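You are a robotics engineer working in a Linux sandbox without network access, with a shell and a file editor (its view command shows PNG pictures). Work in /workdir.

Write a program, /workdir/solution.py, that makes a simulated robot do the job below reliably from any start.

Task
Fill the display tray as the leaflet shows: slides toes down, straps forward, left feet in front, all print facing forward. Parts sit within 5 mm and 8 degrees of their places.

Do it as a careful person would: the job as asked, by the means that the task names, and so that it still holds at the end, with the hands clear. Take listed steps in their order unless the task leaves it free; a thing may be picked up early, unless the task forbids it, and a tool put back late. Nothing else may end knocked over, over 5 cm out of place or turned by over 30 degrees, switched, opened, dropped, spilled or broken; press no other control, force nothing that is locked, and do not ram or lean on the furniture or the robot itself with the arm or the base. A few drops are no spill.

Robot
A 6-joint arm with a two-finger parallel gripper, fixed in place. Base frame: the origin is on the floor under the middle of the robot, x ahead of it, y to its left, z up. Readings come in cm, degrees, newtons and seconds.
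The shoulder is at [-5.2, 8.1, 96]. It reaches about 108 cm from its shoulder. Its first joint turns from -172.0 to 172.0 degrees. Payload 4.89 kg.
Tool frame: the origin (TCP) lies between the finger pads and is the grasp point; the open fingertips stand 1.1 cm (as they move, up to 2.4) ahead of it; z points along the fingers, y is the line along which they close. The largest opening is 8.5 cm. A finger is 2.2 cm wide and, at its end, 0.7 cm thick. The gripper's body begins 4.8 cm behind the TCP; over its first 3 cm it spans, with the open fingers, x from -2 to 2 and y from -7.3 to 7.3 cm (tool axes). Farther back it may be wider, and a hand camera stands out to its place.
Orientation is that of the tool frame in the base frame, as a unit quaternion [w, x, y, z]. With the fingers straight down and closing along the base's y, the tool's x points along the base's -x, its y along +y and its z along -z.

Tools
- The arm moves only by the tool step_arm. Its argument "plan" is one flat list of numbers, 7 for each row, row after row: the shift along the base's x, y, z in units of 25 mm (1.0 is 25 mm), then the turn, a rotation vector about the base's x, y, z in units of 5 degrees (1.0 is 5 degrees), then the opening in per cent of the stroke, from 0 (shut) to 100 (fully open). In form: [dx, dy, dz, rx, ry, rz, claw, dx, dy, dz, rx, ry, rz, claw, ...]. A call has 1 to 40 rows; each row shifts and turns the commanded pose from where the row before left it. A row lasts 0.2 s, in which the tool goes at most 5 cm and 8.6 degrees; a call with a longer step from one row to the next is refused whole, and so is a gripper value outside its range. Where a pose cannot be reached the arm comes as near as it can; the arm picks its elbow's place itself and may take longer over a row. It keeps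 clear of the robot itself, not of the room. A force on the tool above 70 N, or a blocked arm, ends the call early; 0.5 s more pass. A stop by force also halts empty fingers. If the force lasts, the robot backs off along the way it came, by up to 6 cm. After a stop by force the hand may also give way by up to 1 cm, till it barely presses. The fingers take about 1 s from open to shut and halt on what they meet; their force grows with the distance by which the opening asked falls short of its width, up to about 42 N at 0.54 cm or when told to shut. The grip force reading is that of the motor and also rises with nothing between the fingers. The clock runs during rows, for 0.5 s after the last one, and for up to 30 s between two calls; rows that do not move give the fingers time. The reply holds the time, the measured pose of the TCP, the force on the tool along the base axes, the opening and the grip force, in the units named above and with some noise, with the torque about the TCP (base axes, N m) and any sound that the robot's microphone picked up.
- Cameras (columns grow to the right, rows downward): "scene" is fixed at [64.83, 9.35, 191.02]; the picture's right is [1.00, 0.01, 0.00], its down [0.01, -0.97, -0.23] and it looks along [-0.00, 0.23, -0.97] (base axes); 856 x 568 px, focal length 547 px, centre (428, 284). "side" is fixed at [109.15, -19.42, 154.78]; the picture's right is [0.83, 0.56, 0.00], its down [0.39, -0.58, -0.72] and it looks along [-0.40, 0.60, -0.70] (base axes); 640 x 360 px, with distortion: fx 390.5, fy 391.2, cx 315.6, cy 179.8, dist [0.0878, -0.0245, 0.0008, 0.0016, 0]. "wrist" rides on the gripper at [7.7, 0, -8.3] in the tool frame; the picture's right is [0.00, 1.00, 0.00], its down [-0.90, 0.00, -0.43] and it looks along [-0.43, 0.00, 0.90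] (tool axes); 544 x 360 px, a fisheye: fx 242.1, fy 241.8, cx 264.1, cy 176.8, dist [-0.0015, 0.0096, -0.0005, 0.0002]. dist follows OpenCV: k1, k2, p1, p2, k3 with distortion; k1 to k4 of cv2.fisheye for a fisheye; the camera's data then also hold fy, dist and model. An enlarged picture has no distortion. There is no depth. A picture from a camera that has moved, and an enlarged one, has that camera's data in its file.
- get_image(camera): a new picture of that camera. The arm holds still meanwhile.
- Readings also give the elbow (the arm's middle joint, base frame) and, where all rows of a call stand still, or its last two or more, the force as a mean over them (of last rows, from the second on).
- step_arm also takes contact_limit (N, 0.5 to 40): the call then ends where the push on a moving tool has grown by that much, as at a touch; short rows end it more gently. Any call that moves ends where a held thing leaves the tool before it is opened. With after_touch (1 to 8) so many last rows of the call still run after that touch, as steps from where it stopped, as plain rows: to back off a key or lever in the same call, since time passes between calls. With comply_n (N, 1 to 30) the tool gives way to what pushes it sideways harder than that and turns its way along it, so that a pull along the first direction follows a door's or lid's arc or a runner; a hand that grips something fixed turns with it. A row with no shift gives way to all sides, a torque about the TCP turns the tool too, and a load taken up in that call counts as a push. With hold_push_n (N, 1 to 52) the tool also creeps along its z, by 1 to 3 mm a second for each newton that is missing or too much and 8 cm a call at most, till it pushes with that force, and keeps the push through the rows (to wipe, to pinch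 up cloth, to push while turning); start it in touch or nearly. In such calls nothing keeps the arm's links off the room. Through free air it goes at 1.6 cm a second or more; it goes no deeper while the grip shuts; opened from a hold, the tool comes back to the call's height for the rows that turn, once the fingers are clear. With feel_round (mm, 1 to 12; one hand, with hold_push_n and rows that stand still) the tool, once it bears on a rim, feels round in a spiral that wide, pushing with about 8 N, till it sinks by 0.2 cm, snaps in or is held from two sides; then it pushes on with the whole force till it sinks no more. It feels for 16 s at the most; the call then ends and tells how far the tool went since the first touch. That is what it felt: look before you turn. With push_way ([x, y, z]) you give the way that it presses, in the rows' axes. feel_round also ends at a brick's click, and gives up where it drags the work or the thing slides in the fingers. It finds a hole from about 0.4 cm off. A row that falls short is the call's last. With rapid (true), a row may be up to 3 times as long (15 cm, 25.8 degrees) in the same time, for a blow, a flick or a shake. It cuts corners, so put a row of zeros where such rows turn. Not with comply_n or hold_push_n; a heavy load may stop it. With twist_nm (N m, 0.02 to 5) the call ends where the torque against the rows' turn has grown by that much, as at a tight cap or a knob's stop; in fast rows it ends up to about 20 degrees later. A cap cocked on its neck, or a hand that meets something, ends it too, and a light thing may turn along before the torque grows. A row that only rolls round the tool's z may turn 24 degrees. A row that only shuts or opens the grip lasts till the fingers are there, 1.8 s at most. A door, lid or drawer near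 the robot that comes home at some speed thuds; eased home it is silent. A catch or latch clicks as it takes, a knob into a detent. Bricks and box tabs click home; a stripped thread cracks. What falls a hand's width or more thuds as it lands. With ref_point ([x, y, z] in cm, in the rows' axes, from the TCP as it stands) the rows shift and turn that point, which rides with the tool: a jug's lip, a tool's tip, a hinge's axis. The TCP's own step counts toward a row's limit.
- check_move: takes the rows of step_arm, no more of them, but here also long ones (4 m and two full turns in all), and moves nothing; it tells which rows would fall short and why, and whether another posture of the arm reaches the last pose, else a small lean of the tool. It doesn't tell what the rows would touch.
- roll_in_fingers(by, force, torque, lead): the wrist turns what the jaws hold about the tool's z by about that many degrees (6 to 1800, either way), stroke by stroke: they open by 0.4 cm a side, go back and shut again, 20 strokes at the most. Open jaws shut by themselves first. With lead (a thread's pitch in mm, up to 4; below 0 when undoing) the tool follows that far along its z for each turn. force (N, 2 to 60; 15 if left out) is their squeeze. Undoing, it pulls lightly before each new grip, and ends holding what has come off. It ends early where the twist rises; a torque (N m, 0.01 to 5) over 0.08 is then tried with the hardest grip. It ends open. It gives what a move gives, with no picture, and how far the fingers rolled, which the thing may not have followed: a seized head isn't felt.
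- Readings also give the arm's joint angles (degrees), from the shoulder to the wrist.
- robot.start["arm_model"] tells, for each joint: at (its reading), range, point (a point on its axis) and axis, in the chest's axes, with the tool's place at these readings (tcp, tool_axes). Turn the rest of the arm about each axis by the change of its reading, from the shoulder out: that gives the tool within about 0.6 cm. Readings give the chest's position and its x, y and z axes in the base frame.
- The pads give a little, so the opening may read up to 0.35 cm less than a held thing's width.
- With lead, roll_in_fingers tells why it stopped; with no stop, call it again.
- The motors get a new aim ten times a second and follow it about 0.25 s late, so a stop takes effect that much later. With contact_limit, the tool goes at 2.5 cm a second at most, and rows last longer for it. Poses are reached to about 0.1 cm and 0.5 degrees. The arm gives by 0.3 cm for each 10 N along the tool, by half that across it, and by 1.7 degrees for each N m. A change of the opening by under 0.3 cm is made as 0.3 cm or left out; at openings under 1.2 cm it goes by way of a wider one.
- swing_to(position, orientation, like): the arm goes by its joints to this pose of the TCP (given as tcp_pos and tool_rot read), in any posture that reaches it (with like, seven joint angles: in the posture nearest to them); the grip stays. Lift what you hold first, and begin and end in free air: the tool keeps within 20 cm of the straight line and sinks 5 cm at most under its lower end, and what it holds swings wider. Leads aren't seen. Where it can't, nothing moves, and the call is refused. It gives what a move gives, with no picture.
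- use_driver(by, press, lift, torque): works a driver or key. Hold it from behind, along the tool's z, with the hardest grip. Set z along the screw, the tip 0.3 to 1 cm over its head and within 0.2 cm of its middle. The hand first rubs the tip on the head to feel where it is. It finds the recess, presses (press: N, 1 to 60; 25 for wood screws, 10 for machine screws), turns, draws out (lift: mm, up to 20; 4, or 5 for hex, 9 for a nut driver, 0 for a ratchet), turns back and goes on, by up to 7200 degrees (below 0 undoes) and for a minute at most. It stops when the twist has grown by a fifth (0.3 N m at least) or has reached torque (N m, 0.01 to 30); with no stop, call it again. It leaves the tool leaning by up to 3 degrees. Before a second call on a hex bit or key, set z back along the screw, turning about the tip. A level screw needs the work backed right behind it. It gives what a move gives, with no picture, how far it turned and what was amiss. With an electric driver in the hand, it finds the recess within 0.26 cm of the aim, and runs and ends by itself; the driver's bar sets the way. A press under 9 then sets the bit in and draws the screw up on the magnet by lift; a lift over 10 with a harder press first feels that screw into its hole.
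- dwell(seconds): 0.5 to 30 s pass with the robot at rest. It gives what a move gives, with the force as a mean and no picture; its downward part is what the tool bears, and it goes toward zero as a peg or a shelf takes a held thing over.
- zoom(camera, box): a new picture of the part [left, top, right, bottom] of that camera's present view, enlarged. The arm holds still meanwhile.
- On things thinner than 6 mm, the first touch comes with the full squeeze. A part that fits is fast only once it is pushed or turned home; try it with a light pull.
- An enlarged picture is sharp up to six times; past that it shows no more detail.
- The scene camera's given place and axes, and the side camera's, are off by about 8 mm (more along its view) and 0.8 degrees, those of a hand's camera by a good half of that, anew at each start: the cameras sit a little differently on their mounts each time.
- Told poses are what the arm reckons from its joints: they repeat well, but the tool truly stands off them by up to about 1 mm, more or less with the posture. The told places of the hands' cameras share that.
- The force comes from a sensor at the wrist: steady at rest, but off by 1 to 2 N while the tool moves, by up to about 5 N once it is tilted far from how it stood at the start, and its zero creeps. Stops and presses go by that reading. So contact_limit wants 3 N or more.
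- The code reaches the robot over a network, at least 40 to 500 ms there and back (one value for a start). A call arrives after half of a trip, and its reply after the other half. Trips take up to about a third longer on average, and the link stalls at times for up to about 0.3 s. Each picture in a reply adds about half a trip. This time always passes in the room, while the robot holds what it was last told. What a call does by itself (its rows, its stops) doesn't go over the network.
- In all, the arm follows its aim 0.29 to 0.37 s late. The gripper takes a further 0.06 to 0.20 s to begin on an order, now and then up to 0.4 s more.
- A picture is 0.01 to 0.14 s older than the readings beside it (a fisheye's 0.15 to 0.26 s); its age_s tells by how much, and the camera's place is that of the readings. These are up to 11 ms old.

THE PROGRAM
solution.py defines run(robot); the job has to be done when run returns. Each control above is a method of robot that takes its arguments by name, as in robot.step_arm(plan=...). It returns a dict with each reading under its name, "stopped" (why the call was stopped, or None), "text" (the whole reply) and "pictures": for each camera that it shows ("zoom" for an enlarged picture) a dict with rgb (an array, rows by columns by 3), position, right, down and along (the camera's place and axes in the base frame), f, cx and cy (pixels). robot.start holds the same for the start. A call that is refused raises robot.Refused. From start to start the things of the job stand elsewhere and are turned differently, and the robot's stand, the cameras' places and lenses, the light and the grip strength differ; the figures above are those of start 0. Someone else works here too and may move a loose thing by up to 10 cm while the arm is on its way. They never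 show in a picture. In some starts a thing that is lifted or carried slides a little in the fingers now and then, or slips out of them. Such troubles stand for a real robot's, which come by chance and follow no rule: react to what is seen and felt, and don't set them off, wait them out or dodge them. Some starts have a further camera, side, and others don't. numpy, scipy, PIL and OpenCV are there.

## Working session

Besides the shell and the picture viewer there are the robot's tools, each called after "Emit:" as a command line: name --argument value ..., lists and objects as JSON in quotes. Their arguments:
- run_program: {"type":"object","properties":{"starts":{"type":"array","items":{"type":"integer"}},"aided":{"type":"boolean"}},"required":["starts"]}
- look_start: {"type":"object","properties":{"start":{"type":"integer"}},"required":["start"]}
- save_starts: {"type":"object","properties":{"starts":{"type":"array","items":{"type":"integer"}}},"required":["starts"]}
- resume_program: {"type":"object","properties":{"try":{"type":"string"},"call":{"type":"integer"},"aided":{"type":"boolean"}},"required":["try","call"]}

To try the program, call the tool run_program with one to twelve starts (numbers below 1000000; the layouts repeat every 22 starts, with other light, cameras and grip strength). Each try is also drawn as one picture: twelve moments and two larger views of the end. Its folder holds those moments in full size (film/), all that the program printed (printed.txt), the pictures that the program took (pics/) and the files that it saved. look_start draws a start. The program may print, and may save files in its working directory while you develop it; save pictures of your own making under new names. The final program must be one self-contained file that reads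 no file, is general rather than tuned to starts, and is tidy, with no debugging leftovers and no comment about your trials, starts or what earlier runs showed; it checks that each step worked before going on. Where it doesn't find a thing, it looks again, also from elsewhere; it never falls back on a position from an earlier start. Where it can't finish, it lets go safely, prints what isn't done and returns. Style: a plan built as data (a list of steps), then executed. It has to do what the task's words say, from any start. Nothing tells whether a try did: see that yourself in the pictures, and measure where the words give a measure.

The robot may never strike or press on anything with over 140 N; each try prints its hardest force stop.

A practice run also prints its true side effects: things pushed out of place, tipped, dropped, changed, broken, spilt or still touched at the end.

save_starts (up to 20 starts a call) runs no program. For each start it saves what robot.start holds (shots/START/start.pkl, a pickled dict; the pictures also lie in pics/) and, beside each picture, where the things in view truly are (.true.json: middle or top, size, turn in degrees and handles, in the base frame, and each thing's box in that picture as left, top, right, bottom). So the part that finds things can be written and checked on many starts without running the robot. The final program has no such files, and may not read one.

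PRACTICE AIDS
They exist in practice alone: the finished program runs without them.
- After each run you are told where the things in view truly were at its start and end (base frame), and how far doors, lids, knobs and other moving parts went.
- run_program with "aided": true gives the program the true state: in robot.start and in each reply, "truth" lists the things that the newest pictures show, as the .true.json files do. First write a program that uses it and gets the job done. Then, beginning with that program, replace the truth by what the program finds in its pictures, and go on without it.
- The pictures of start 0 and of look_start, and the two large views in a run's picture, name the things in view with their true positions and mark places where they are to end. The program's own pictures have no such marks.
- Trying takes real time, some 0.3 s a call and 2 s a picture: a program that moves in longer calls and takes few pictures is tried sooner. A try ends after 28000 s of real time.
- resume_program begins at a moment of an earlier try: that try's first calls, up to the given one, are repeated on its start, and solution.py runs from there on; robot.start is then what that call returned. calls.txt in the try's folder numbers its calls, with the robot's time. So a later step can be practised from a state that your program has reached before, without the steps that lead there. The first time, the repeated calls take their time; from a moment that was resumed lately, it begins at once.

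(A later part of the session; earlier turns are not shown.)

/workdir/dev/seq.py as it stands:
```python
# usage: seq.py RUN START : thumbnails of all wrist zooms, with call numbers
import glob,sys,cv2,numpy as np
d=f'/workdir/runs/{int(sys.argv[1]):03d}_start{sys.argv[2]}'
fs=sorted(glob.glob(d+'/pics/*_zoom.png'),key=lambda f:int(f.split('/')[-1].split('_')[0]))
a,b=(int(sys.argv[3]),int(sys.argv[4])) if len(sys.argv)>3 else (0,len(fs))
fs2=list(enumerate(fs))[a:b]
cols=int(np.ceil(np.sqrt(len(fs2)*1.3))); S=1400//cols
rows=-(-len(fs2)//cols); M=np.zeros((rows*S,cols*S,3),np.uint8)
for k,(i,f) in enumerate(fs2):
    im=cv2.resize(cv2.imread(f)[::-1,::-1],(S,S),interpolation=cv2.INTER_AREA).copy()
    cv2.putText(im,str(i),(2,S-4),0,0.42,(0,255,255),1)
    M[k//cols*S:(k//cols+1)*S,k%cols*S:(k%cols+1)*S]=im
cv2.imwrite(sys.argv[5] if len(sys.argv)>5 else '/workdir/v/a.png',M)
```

View /workdir/v/a.png

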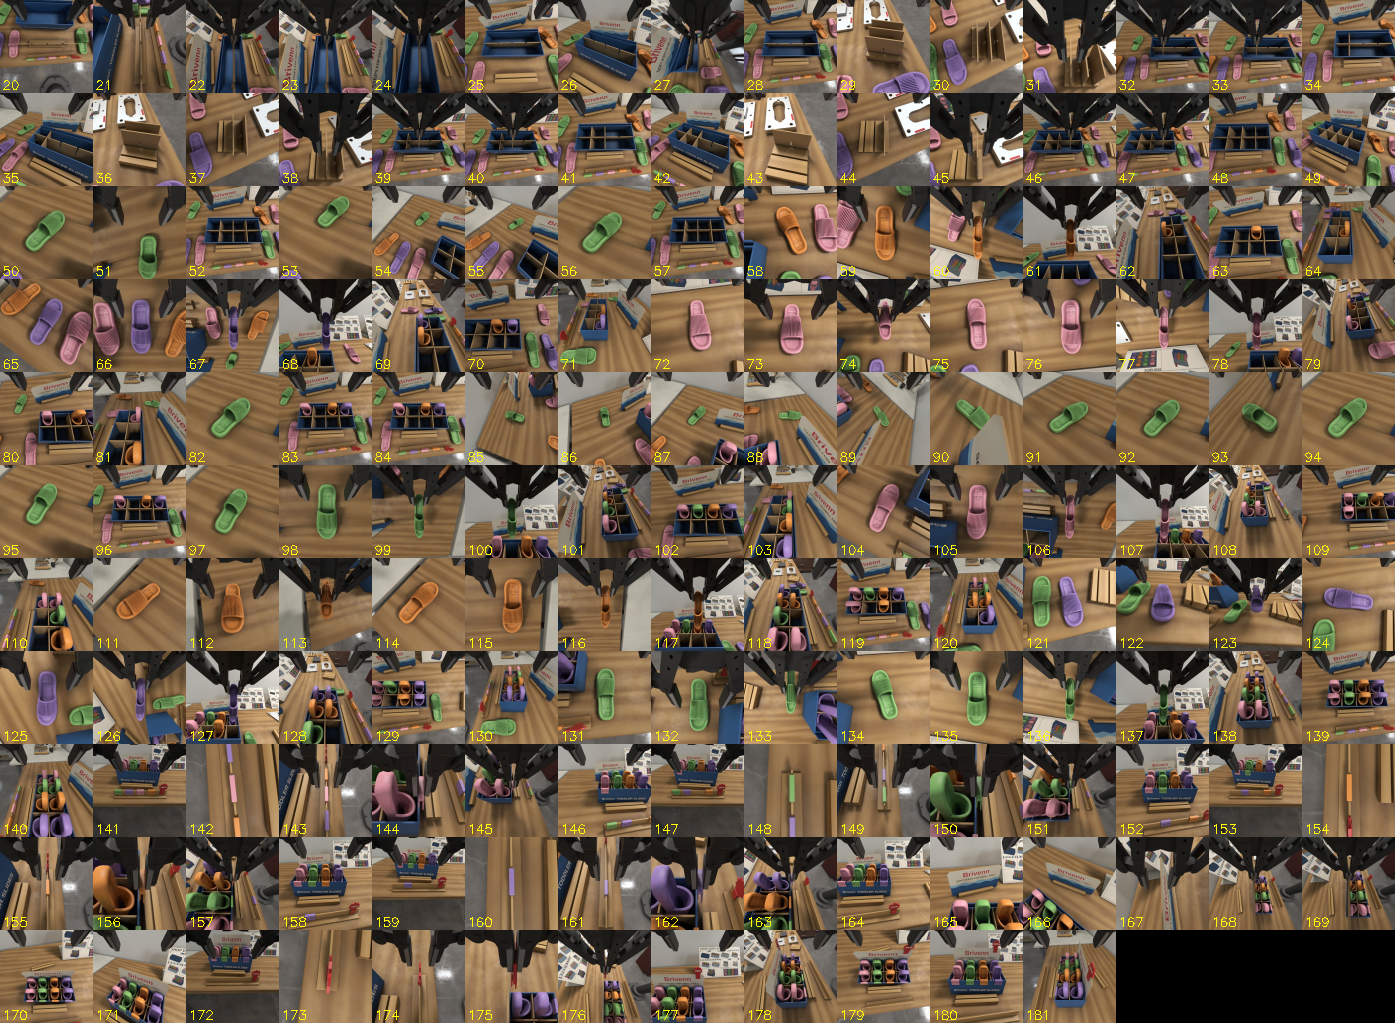

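View /workdir/v/b.png

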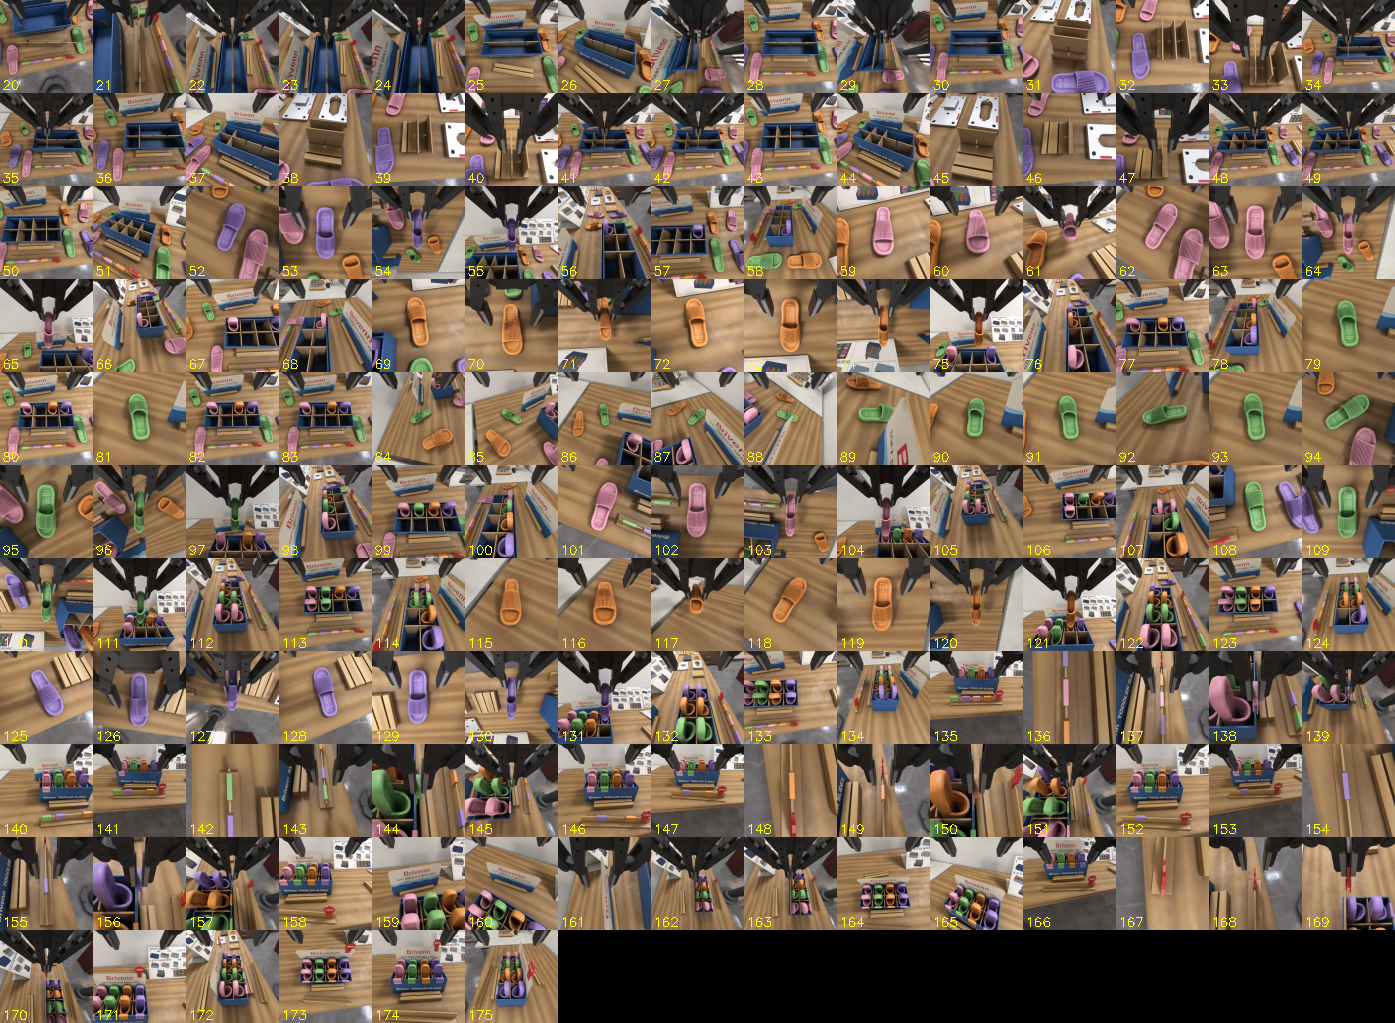

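View /workdir/v/c.png

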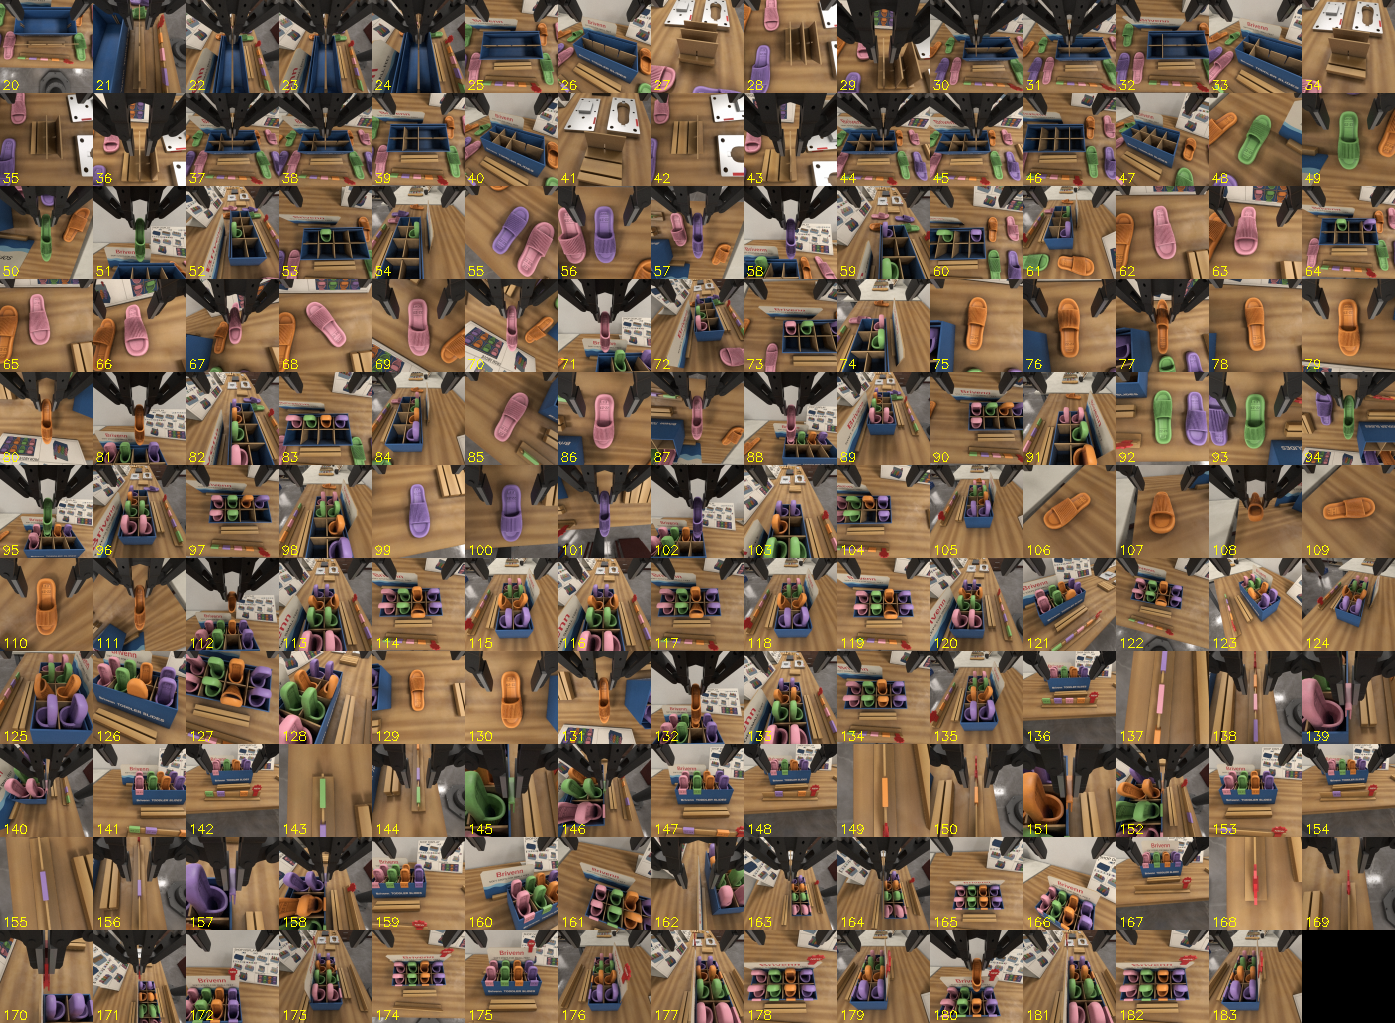

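View /workdir/v/d.png

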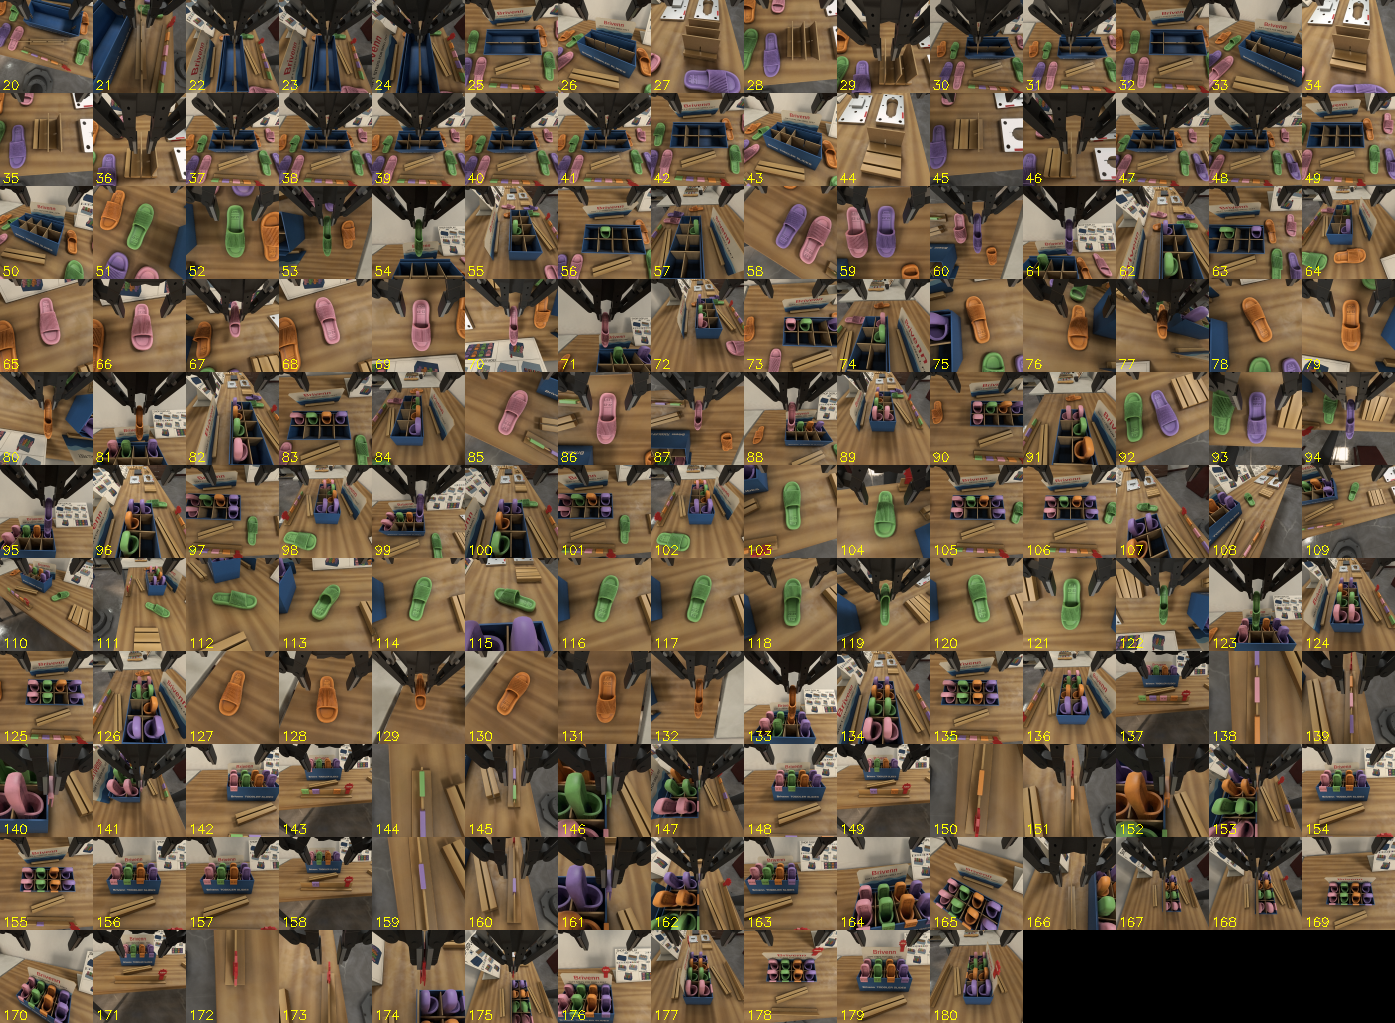

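View /workdir/v/e.png

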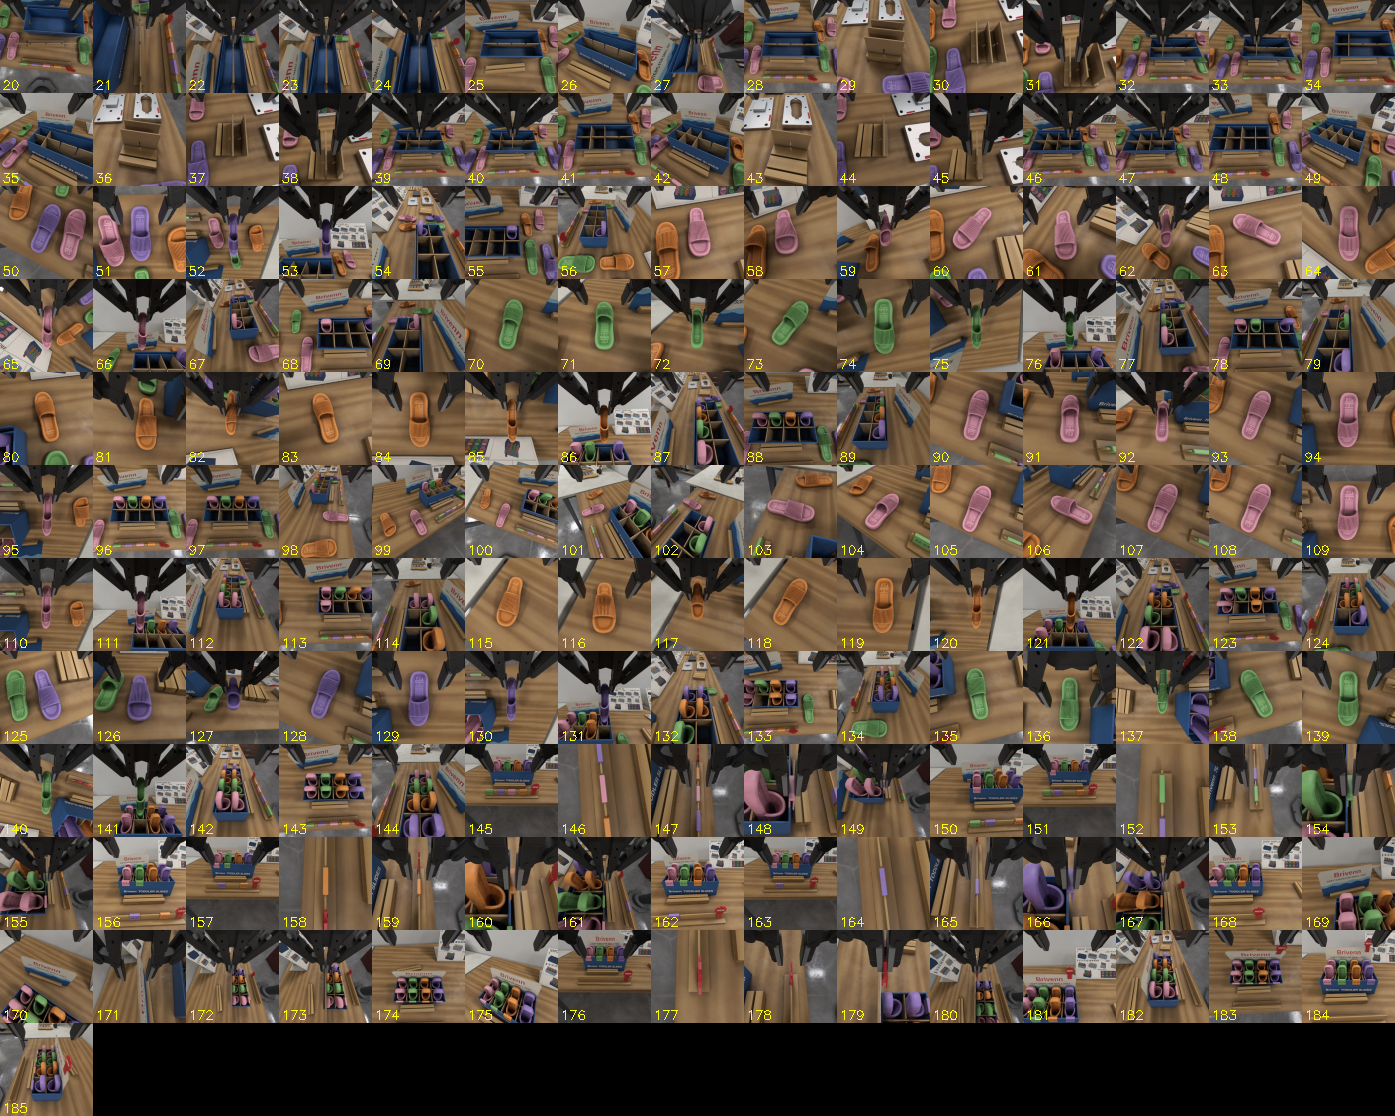

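View /workdir/v/f.png

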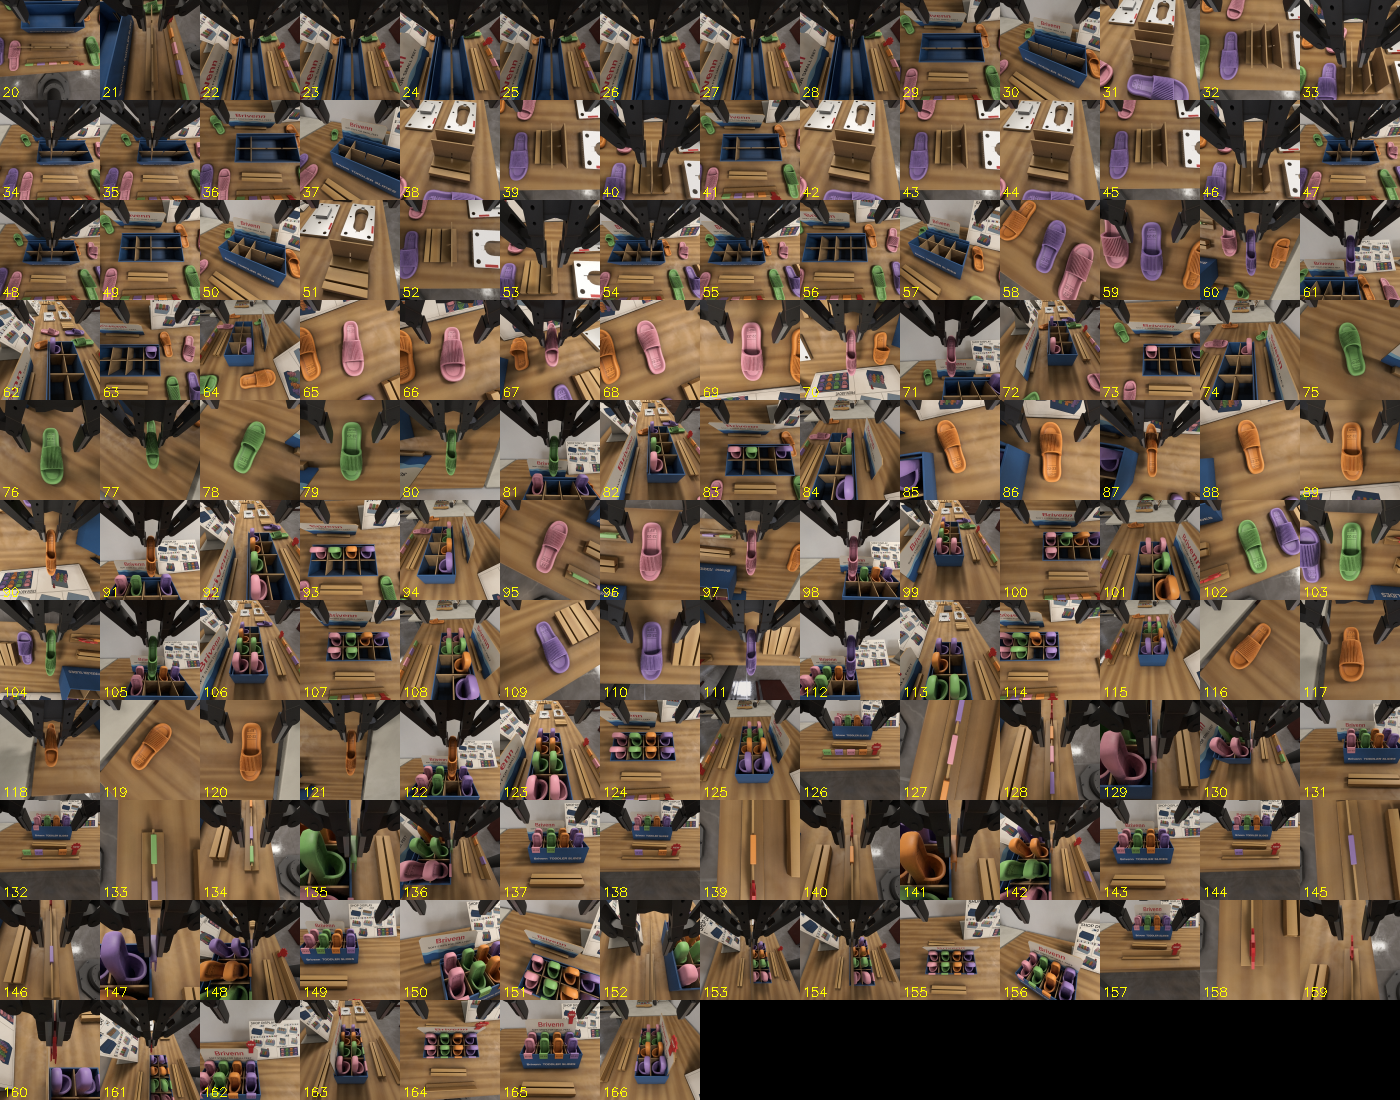

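```bash
cd /workdir && python3 dev/seq.py 80 326 170 199 v/a.png; sed -n 229,300p src/e_parts.py; grep -n "def set_down" -A22 src/e_parts.py | head -60; ls runs/080_start326/pics | sed -n '372,384p'; awk '$4=="zoom"{n++; if(n>=184&&n<=192)print n,$0}' runs/080_start326/calls.txt
```

```text
    def entry(self):
        return self.goal(*self.stages[0][0])

    def bring(self):
        self.cell.travel(drawn_in(self.entry, 0.5))

    def put(self):
        """Lower the part to its seat. Where it catches, lift it, look again and aim a little differently."""
        self.bring()
        for aim in self.aims:
            if all(self.feed(stage, *aim) for stage in self.stages):
                return self.let_go(self.target, self.tray)
            self.back_out()
        self.ready = False
        raise Trouble("it catches on its way in")

    def back_out(self):
        self.cell.rise(max(0, (at(self.entry) - at(self.cell.arm.pose))[2]), 1.0)

    def feed(self, stage, further, aside):
        self.align()
        start, *path = (self.goal(height, behind + further, aside) for height, behind in stage)
        self.cell.arm.settle(start)
        low, high = self.ends if stage is self.stages[-1] else Part.ends
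        return low < self.cell.lower(*path, step=self.pace) < high

    def let_go(self, pose, base=None):
        self.cell.arm.grip(self.hold.width + self.release)
        self.locate(pose, base)
        self.cell.rise(6.5)

    def judge(self, views):
        """Measure the part on its seat, and note whether it sits well. Returns its pose and the share that shows."""
        pose, share = self.measure(views)
        error = inv(self.target) @ pose
        self.done = share > self.least_share and all(abs(np.r_[at(error), rotation_vector(error)]) < self.tolerance)
        return pose, share

    def sits(self):
        """Look at the part on its seat, and tell whether it sits well."""
        spot = np.maximum(at(self.seat), (-99, -99, RIM))
        pose, share = self.judge(self.tray.views(self.checks, 28, 18, spot))
        if self.done or share > (0.7 if self.astray else self.least_share):
            self.locate(pose, self.tray)
        else:
            self.locate(self.pose, astray=True)
        return self.done

    def seize_seated(self):
        hold = max(self.mendings, key=lambda hold: reachable(self.pose @ hold.pose, 0))
        self.approach(self.pose @ hold.pose, hold.gap)
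        self.seize(hold, True)

    def mend(self):
        """Lift out a part that is only nearly seated, to put it in again."""
        self.seize_seated()
        self.cell.rise(self.stages[0][0][0], 1.0)

    def rescue(self):
        """See whether the part has fallen onto its seat or back to where it stood. If not, seek it and pick it up."""
        def near(pose):
            return pose is not None and norm((at(pose) - at(self.pose))[:2]) < 8

        if near(self.target):
            self.sits()
        if not self.astray or near(self.home) and self.examine(self.home):
            return
        self.tray.find()
        self.hunt()
        if self.lies_well():
            return
        hold, tool = self.best_hold()
561:    def set_down(self):
562-        """Stand the card on the table and slide the loosened fingers along its edge: to the corner that is nearer
563-        the top or, on the top edge, to the usual hold."""
564-        if self.symmetric and self.local[1, 1] < 0:
565-            self.local = self.local @ turn(Z, 180)
566-        cell, side = self.cell, self.held_side()
567-        rim, half, across = self.rim(side)
568-        flip, way = 180 * (self.local[1, 1] < 0), -np.sign(side)
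569-        x, depth = (way * (half - 1.4), 2.1) if side else self.pinch
570-        level, askew, final = (rim @ face_grip(x, depth, flip, *angles) for angles in ((0, 0), (0, 32), (45 * way, 0)))
571-        path, stand = straight(self.grip, level, 0.8, 4), shift(z=across) @ inv(rim)
572-        spot = self.stand_down(stand, [level, askew, final])
573-        cell.arm.grip(1.3)
574-        self.locate(spot @ stand, astray=True)
575-        cell.go([self.pose @ tool for tool in path])
576-        cell.arm.grip(2.5)
577-        cell.go(straight(cell.arm.pose, self.pose @ askew, 0.8, 4))
578-        self.locate(spot @ shift(self.sight_standing(spot, stand)) @ stand, astray=True)
579-        cell.go(straight(cell.arm.pose, self.pose @ final, 0.8, 4))
580-        self.seize(self.usual, not side)
581-        cell.rise(3)
582-
583-    def sight_standing(self, spot, stand):
--
884:    def set_down(self):
885-        self.lay(self.rest())
886-        self.astray = True
887-
888-
889-class Star(Clip):
890-    """The header leans either way in its slot, so the star's long leg first pushes it to the back."""
891-
892-    usual = Hold(face_grip(0, -1.4), 2.4, 0.7)
893-    mendings, mend = [usual], Part.mend
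894-    places = [(shift(z=STAR_MIDDLE) @ turn(Y, angle), 2 * STAR_RADIUS) for angle in (0, 45, -45)]
895-    places += [(shift(z=-1.7), 2), (shift(z=STAR_MIDDLE) @ turn(Z, 90), 0.3), (shift(z=0.55) @ turn(Y, 90), 7.1)]
896-    stages = ([(3.4, -0.7), (2.15, -0.7), (2.15, 0.45), (1.0, 0.45), (-0.7, 0.15)],)
897-    steepest, graze, ends, tolerance = 75, 0.2, (0.3, 1.2), (0.45, 0.7, 0.6, 8, 8, 8)
898-
899-    def __init__(self, cell, name, rail):
900-        super().__init__(cell, name, "red", shift(STAR_X, SLOT_Y, SLOT_FLOOR + HEADER_HEIGHT), rail)
901-
902-    def goal(self, *aim):
903-        return tipped(super().goal(*aim) @ self.local, -2.2 * Z, self.grip) @ self.grip
904-
905-    def measure(self, views):
906-        return fit(views, self.cues, self.target, (0.7, 0.1, 0.7, 0, 4, 0), (1.4, 0.8, 0.5, 0.3, 0.2, 0.12))
657_zoom.png
664_zoom.json
664_zoom.png
665_zoom.json
665_zoom.png
672_zoom.json
672_zoom.png
673_zoom.json
673_zoom.png
683_zoom.json
683_zoom.png
690_zoom.json
690_zoom.png
184 606 1366.5 s zoom
185 607 1366.7 s zoom
186 614 1378.3 s zoom
187 615 1378.4 s zoom
188 625 1398.5 s zoom
189 631 1423.2 s zoom
190 633 1428.4 s zoom
191 635 1432.3 s zoom
192 637 1436.7 s zoom
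```

View /workdir/v/a.png

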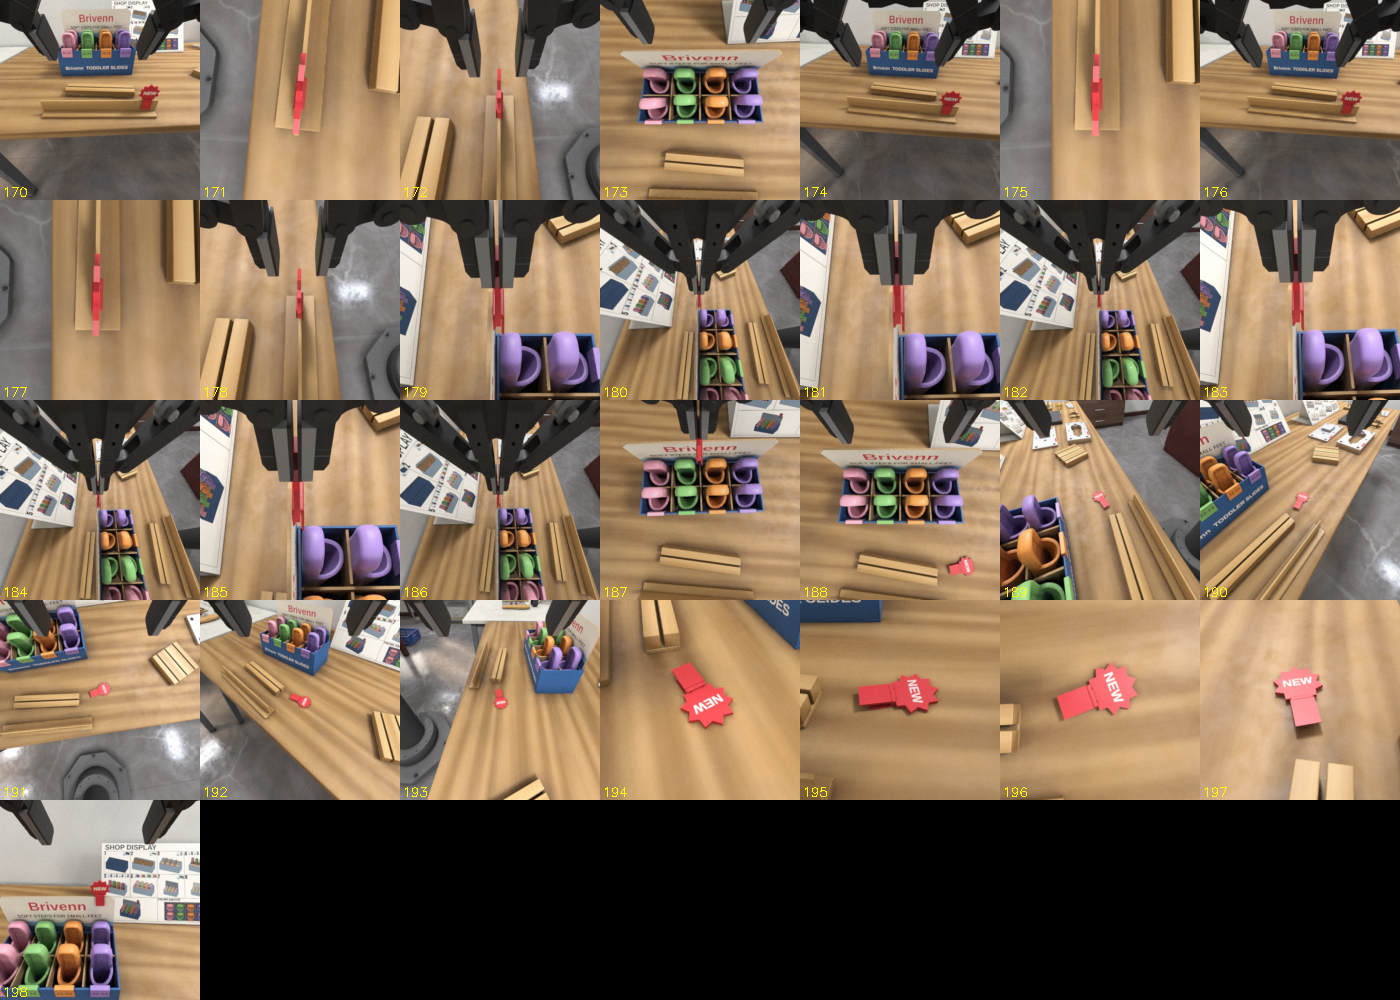

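```bash
cd /workdir && cmp solution.py runs/080_start331/solution.py && cmp solution.py runs/079_start310/solution.py && echo same; python3 -m pyflakes solution.py 2>/dev/null; grep -n "^import\|^from" solution.py; grep -n -i "print(\|open(\|imwrite\|imread\|truth\|debug\|todo\|trial\|practice\|earlier\|sleep" solution.py; grep -n "#" solution.py | cut -c1-140 | head -40; sed -n 1,16p solution.py
```

```text
same
7:from contextlib import suppress
8:from dataclasses import dataclass, field, replace
9:from functools import cache, cached_property
10:from itertools import product
12:import cv2
13:import numpy as np
14:from numpy.linalg import inv, norm
15:from scipy.ndimage import map_coordinates, maximum_filter1d
16:from scipy.spatial.transform import Rotation
768:        return [("hues", np.vstack([outline([body], eye, 0.4), *marks]))] + (header_print(eye) if printed else [])
819:def header_print(eye):
825:    return [("hues", np.vstack([HEADER_TOP, sides[sides[:, 2] < -1.4]]))] + header_print(eye)
2334:            print(f"Stopped ({trouble}). Not done: {', '.join(step[0] for step in PLAN[number:])}.")
2336:    print("The tray is filled.")
27:# ---------------------------------------------------------------------------------------- poses
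92:# ------------------------------------------------------------------------------------------ arm
94:SHOULDER = np.array([6.0, 0.0, 96.0])            # where the first two axes cross
97:LINK_RADII = (7.3, 7.3, 5.5, 5.5, 5.5, 5.0)      # round the points along the arm, from the elbow on
99:DOWN = turn(Y, 180)                              # fingers down, closing along y, camera toward -x
100:CAMERA = np.array([7.7, 0.0, -8.26])             # in the tool frame
257:# --------------------------------------------------------------------------------------- vision
259:# Limits of sqrt(red) - sqrt(green) and of sqrt(blue) - sqrt(green), with the wood as white balance.
265:WOOD_TINT = np.array([0.27, 0.0, -0.40])         # log of red, green and blue over green
565:    # poses kept, rounds, cm and degrees of change, pixels by which edges may be off
639:# --------------------------------------------------------------------------------------- things
642:ON_TABLE = (3, 3, 0, 0, 0, 15)                   # spread of a pose that only slides and turns
644:# The tray's origin lies on the table under its middle, with x to the right and y to the rear.
675:# A slide's origin lies under its middle, with y toward the toe. Rows of a right sole: y, left and right side.
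737:# Cards, clips and the star stand upright: the origin is the middle of the top edge, x runs along it
738:# and the print faces -y.
739:LONG, SHORT, HEADER = 13.4, 5.4, 13.3            # half lengths
741:CARD_WEIGHT = 0.0012                             # N for each square cm
828:# The origin of a clip, and of the star, is the top of the block that joins its legs.
876:# The edges of the gap that a seated clip makes in the blue of the wall.
881:# The leaflet leans back from the middle of its lower edge.
887:# Steel plates for another job lie beyond the rack. The origin is the middle of their left edge.
891:# What the leaflet shows, in the tray's frame.
894:FEET = {"right": (-0.08, 4.82), "left": (0.08, -0.75)}  # where the soles stand in a column: left feet in front
898:# ------------------------------------------------------------------------------ moving and looking
1040:# ---------------------------------------------------------------------------------------- the tray
1158:# --------------------------------------------------------------------------------------- the parts
1179:    stages = ()                                  # paths of (height over the seat, aim behind it), each after a look
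1180:    aims = ((0, 0), (0, 0), (-0.1, 0), (0.1, 0))  # further behind and aside, try by try
1181:    pace = 0.5                                   # of each row on these paths
1182:    release = 1.5                                # by how much the fingers open there
1183:    ends = (-1, 0.5)                             # between which heights over its end the last path has to stop
1184:    tolerance = (0.45, 0.45, 0.5, 7, 7, 7)       # along and about its own axes
1185:    least_share = 0.33                           # of its edges, that has to show on the seat
1186:    lyings = (np.eye(4),)                        # how it may be laid on the table, the best way first
1187:    caution = 0                                  # how much more the last bit of room round the fingers counts
1188:    firmness = 6                                 # N with which the fingers may push aside what is close beside it
1189:    sag = 1.2                                    # how much higher than planned the table may keep the fingers
1190:    graze = 0.0                                  # how much nearer than usual the fingers come to the table for it
1196:        self.home = self.hold = None             # where it stood when it was taken, and by which hold
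"""Fill the display tray as the leaflet shows.

The job is the list PLAN at the end of this file. Each step finds its part with the cameras, takes
it, puts it in its place and looks whether it sits there.
Lengths are in cm, angles in degrees, and poses are 4 x 4 matrices in the base frame.
"""
from contextlib import suppress
from dataclasses import dataclass, field, replace
from functools import cache, cached_property
from itertools import product

import cv2
import numpy as np
from numpy.linalg import inv, norm
from scipy.ndimage import map_coordinates, maximum_filter1d
from scipy.spatial.transform import Rotation
```

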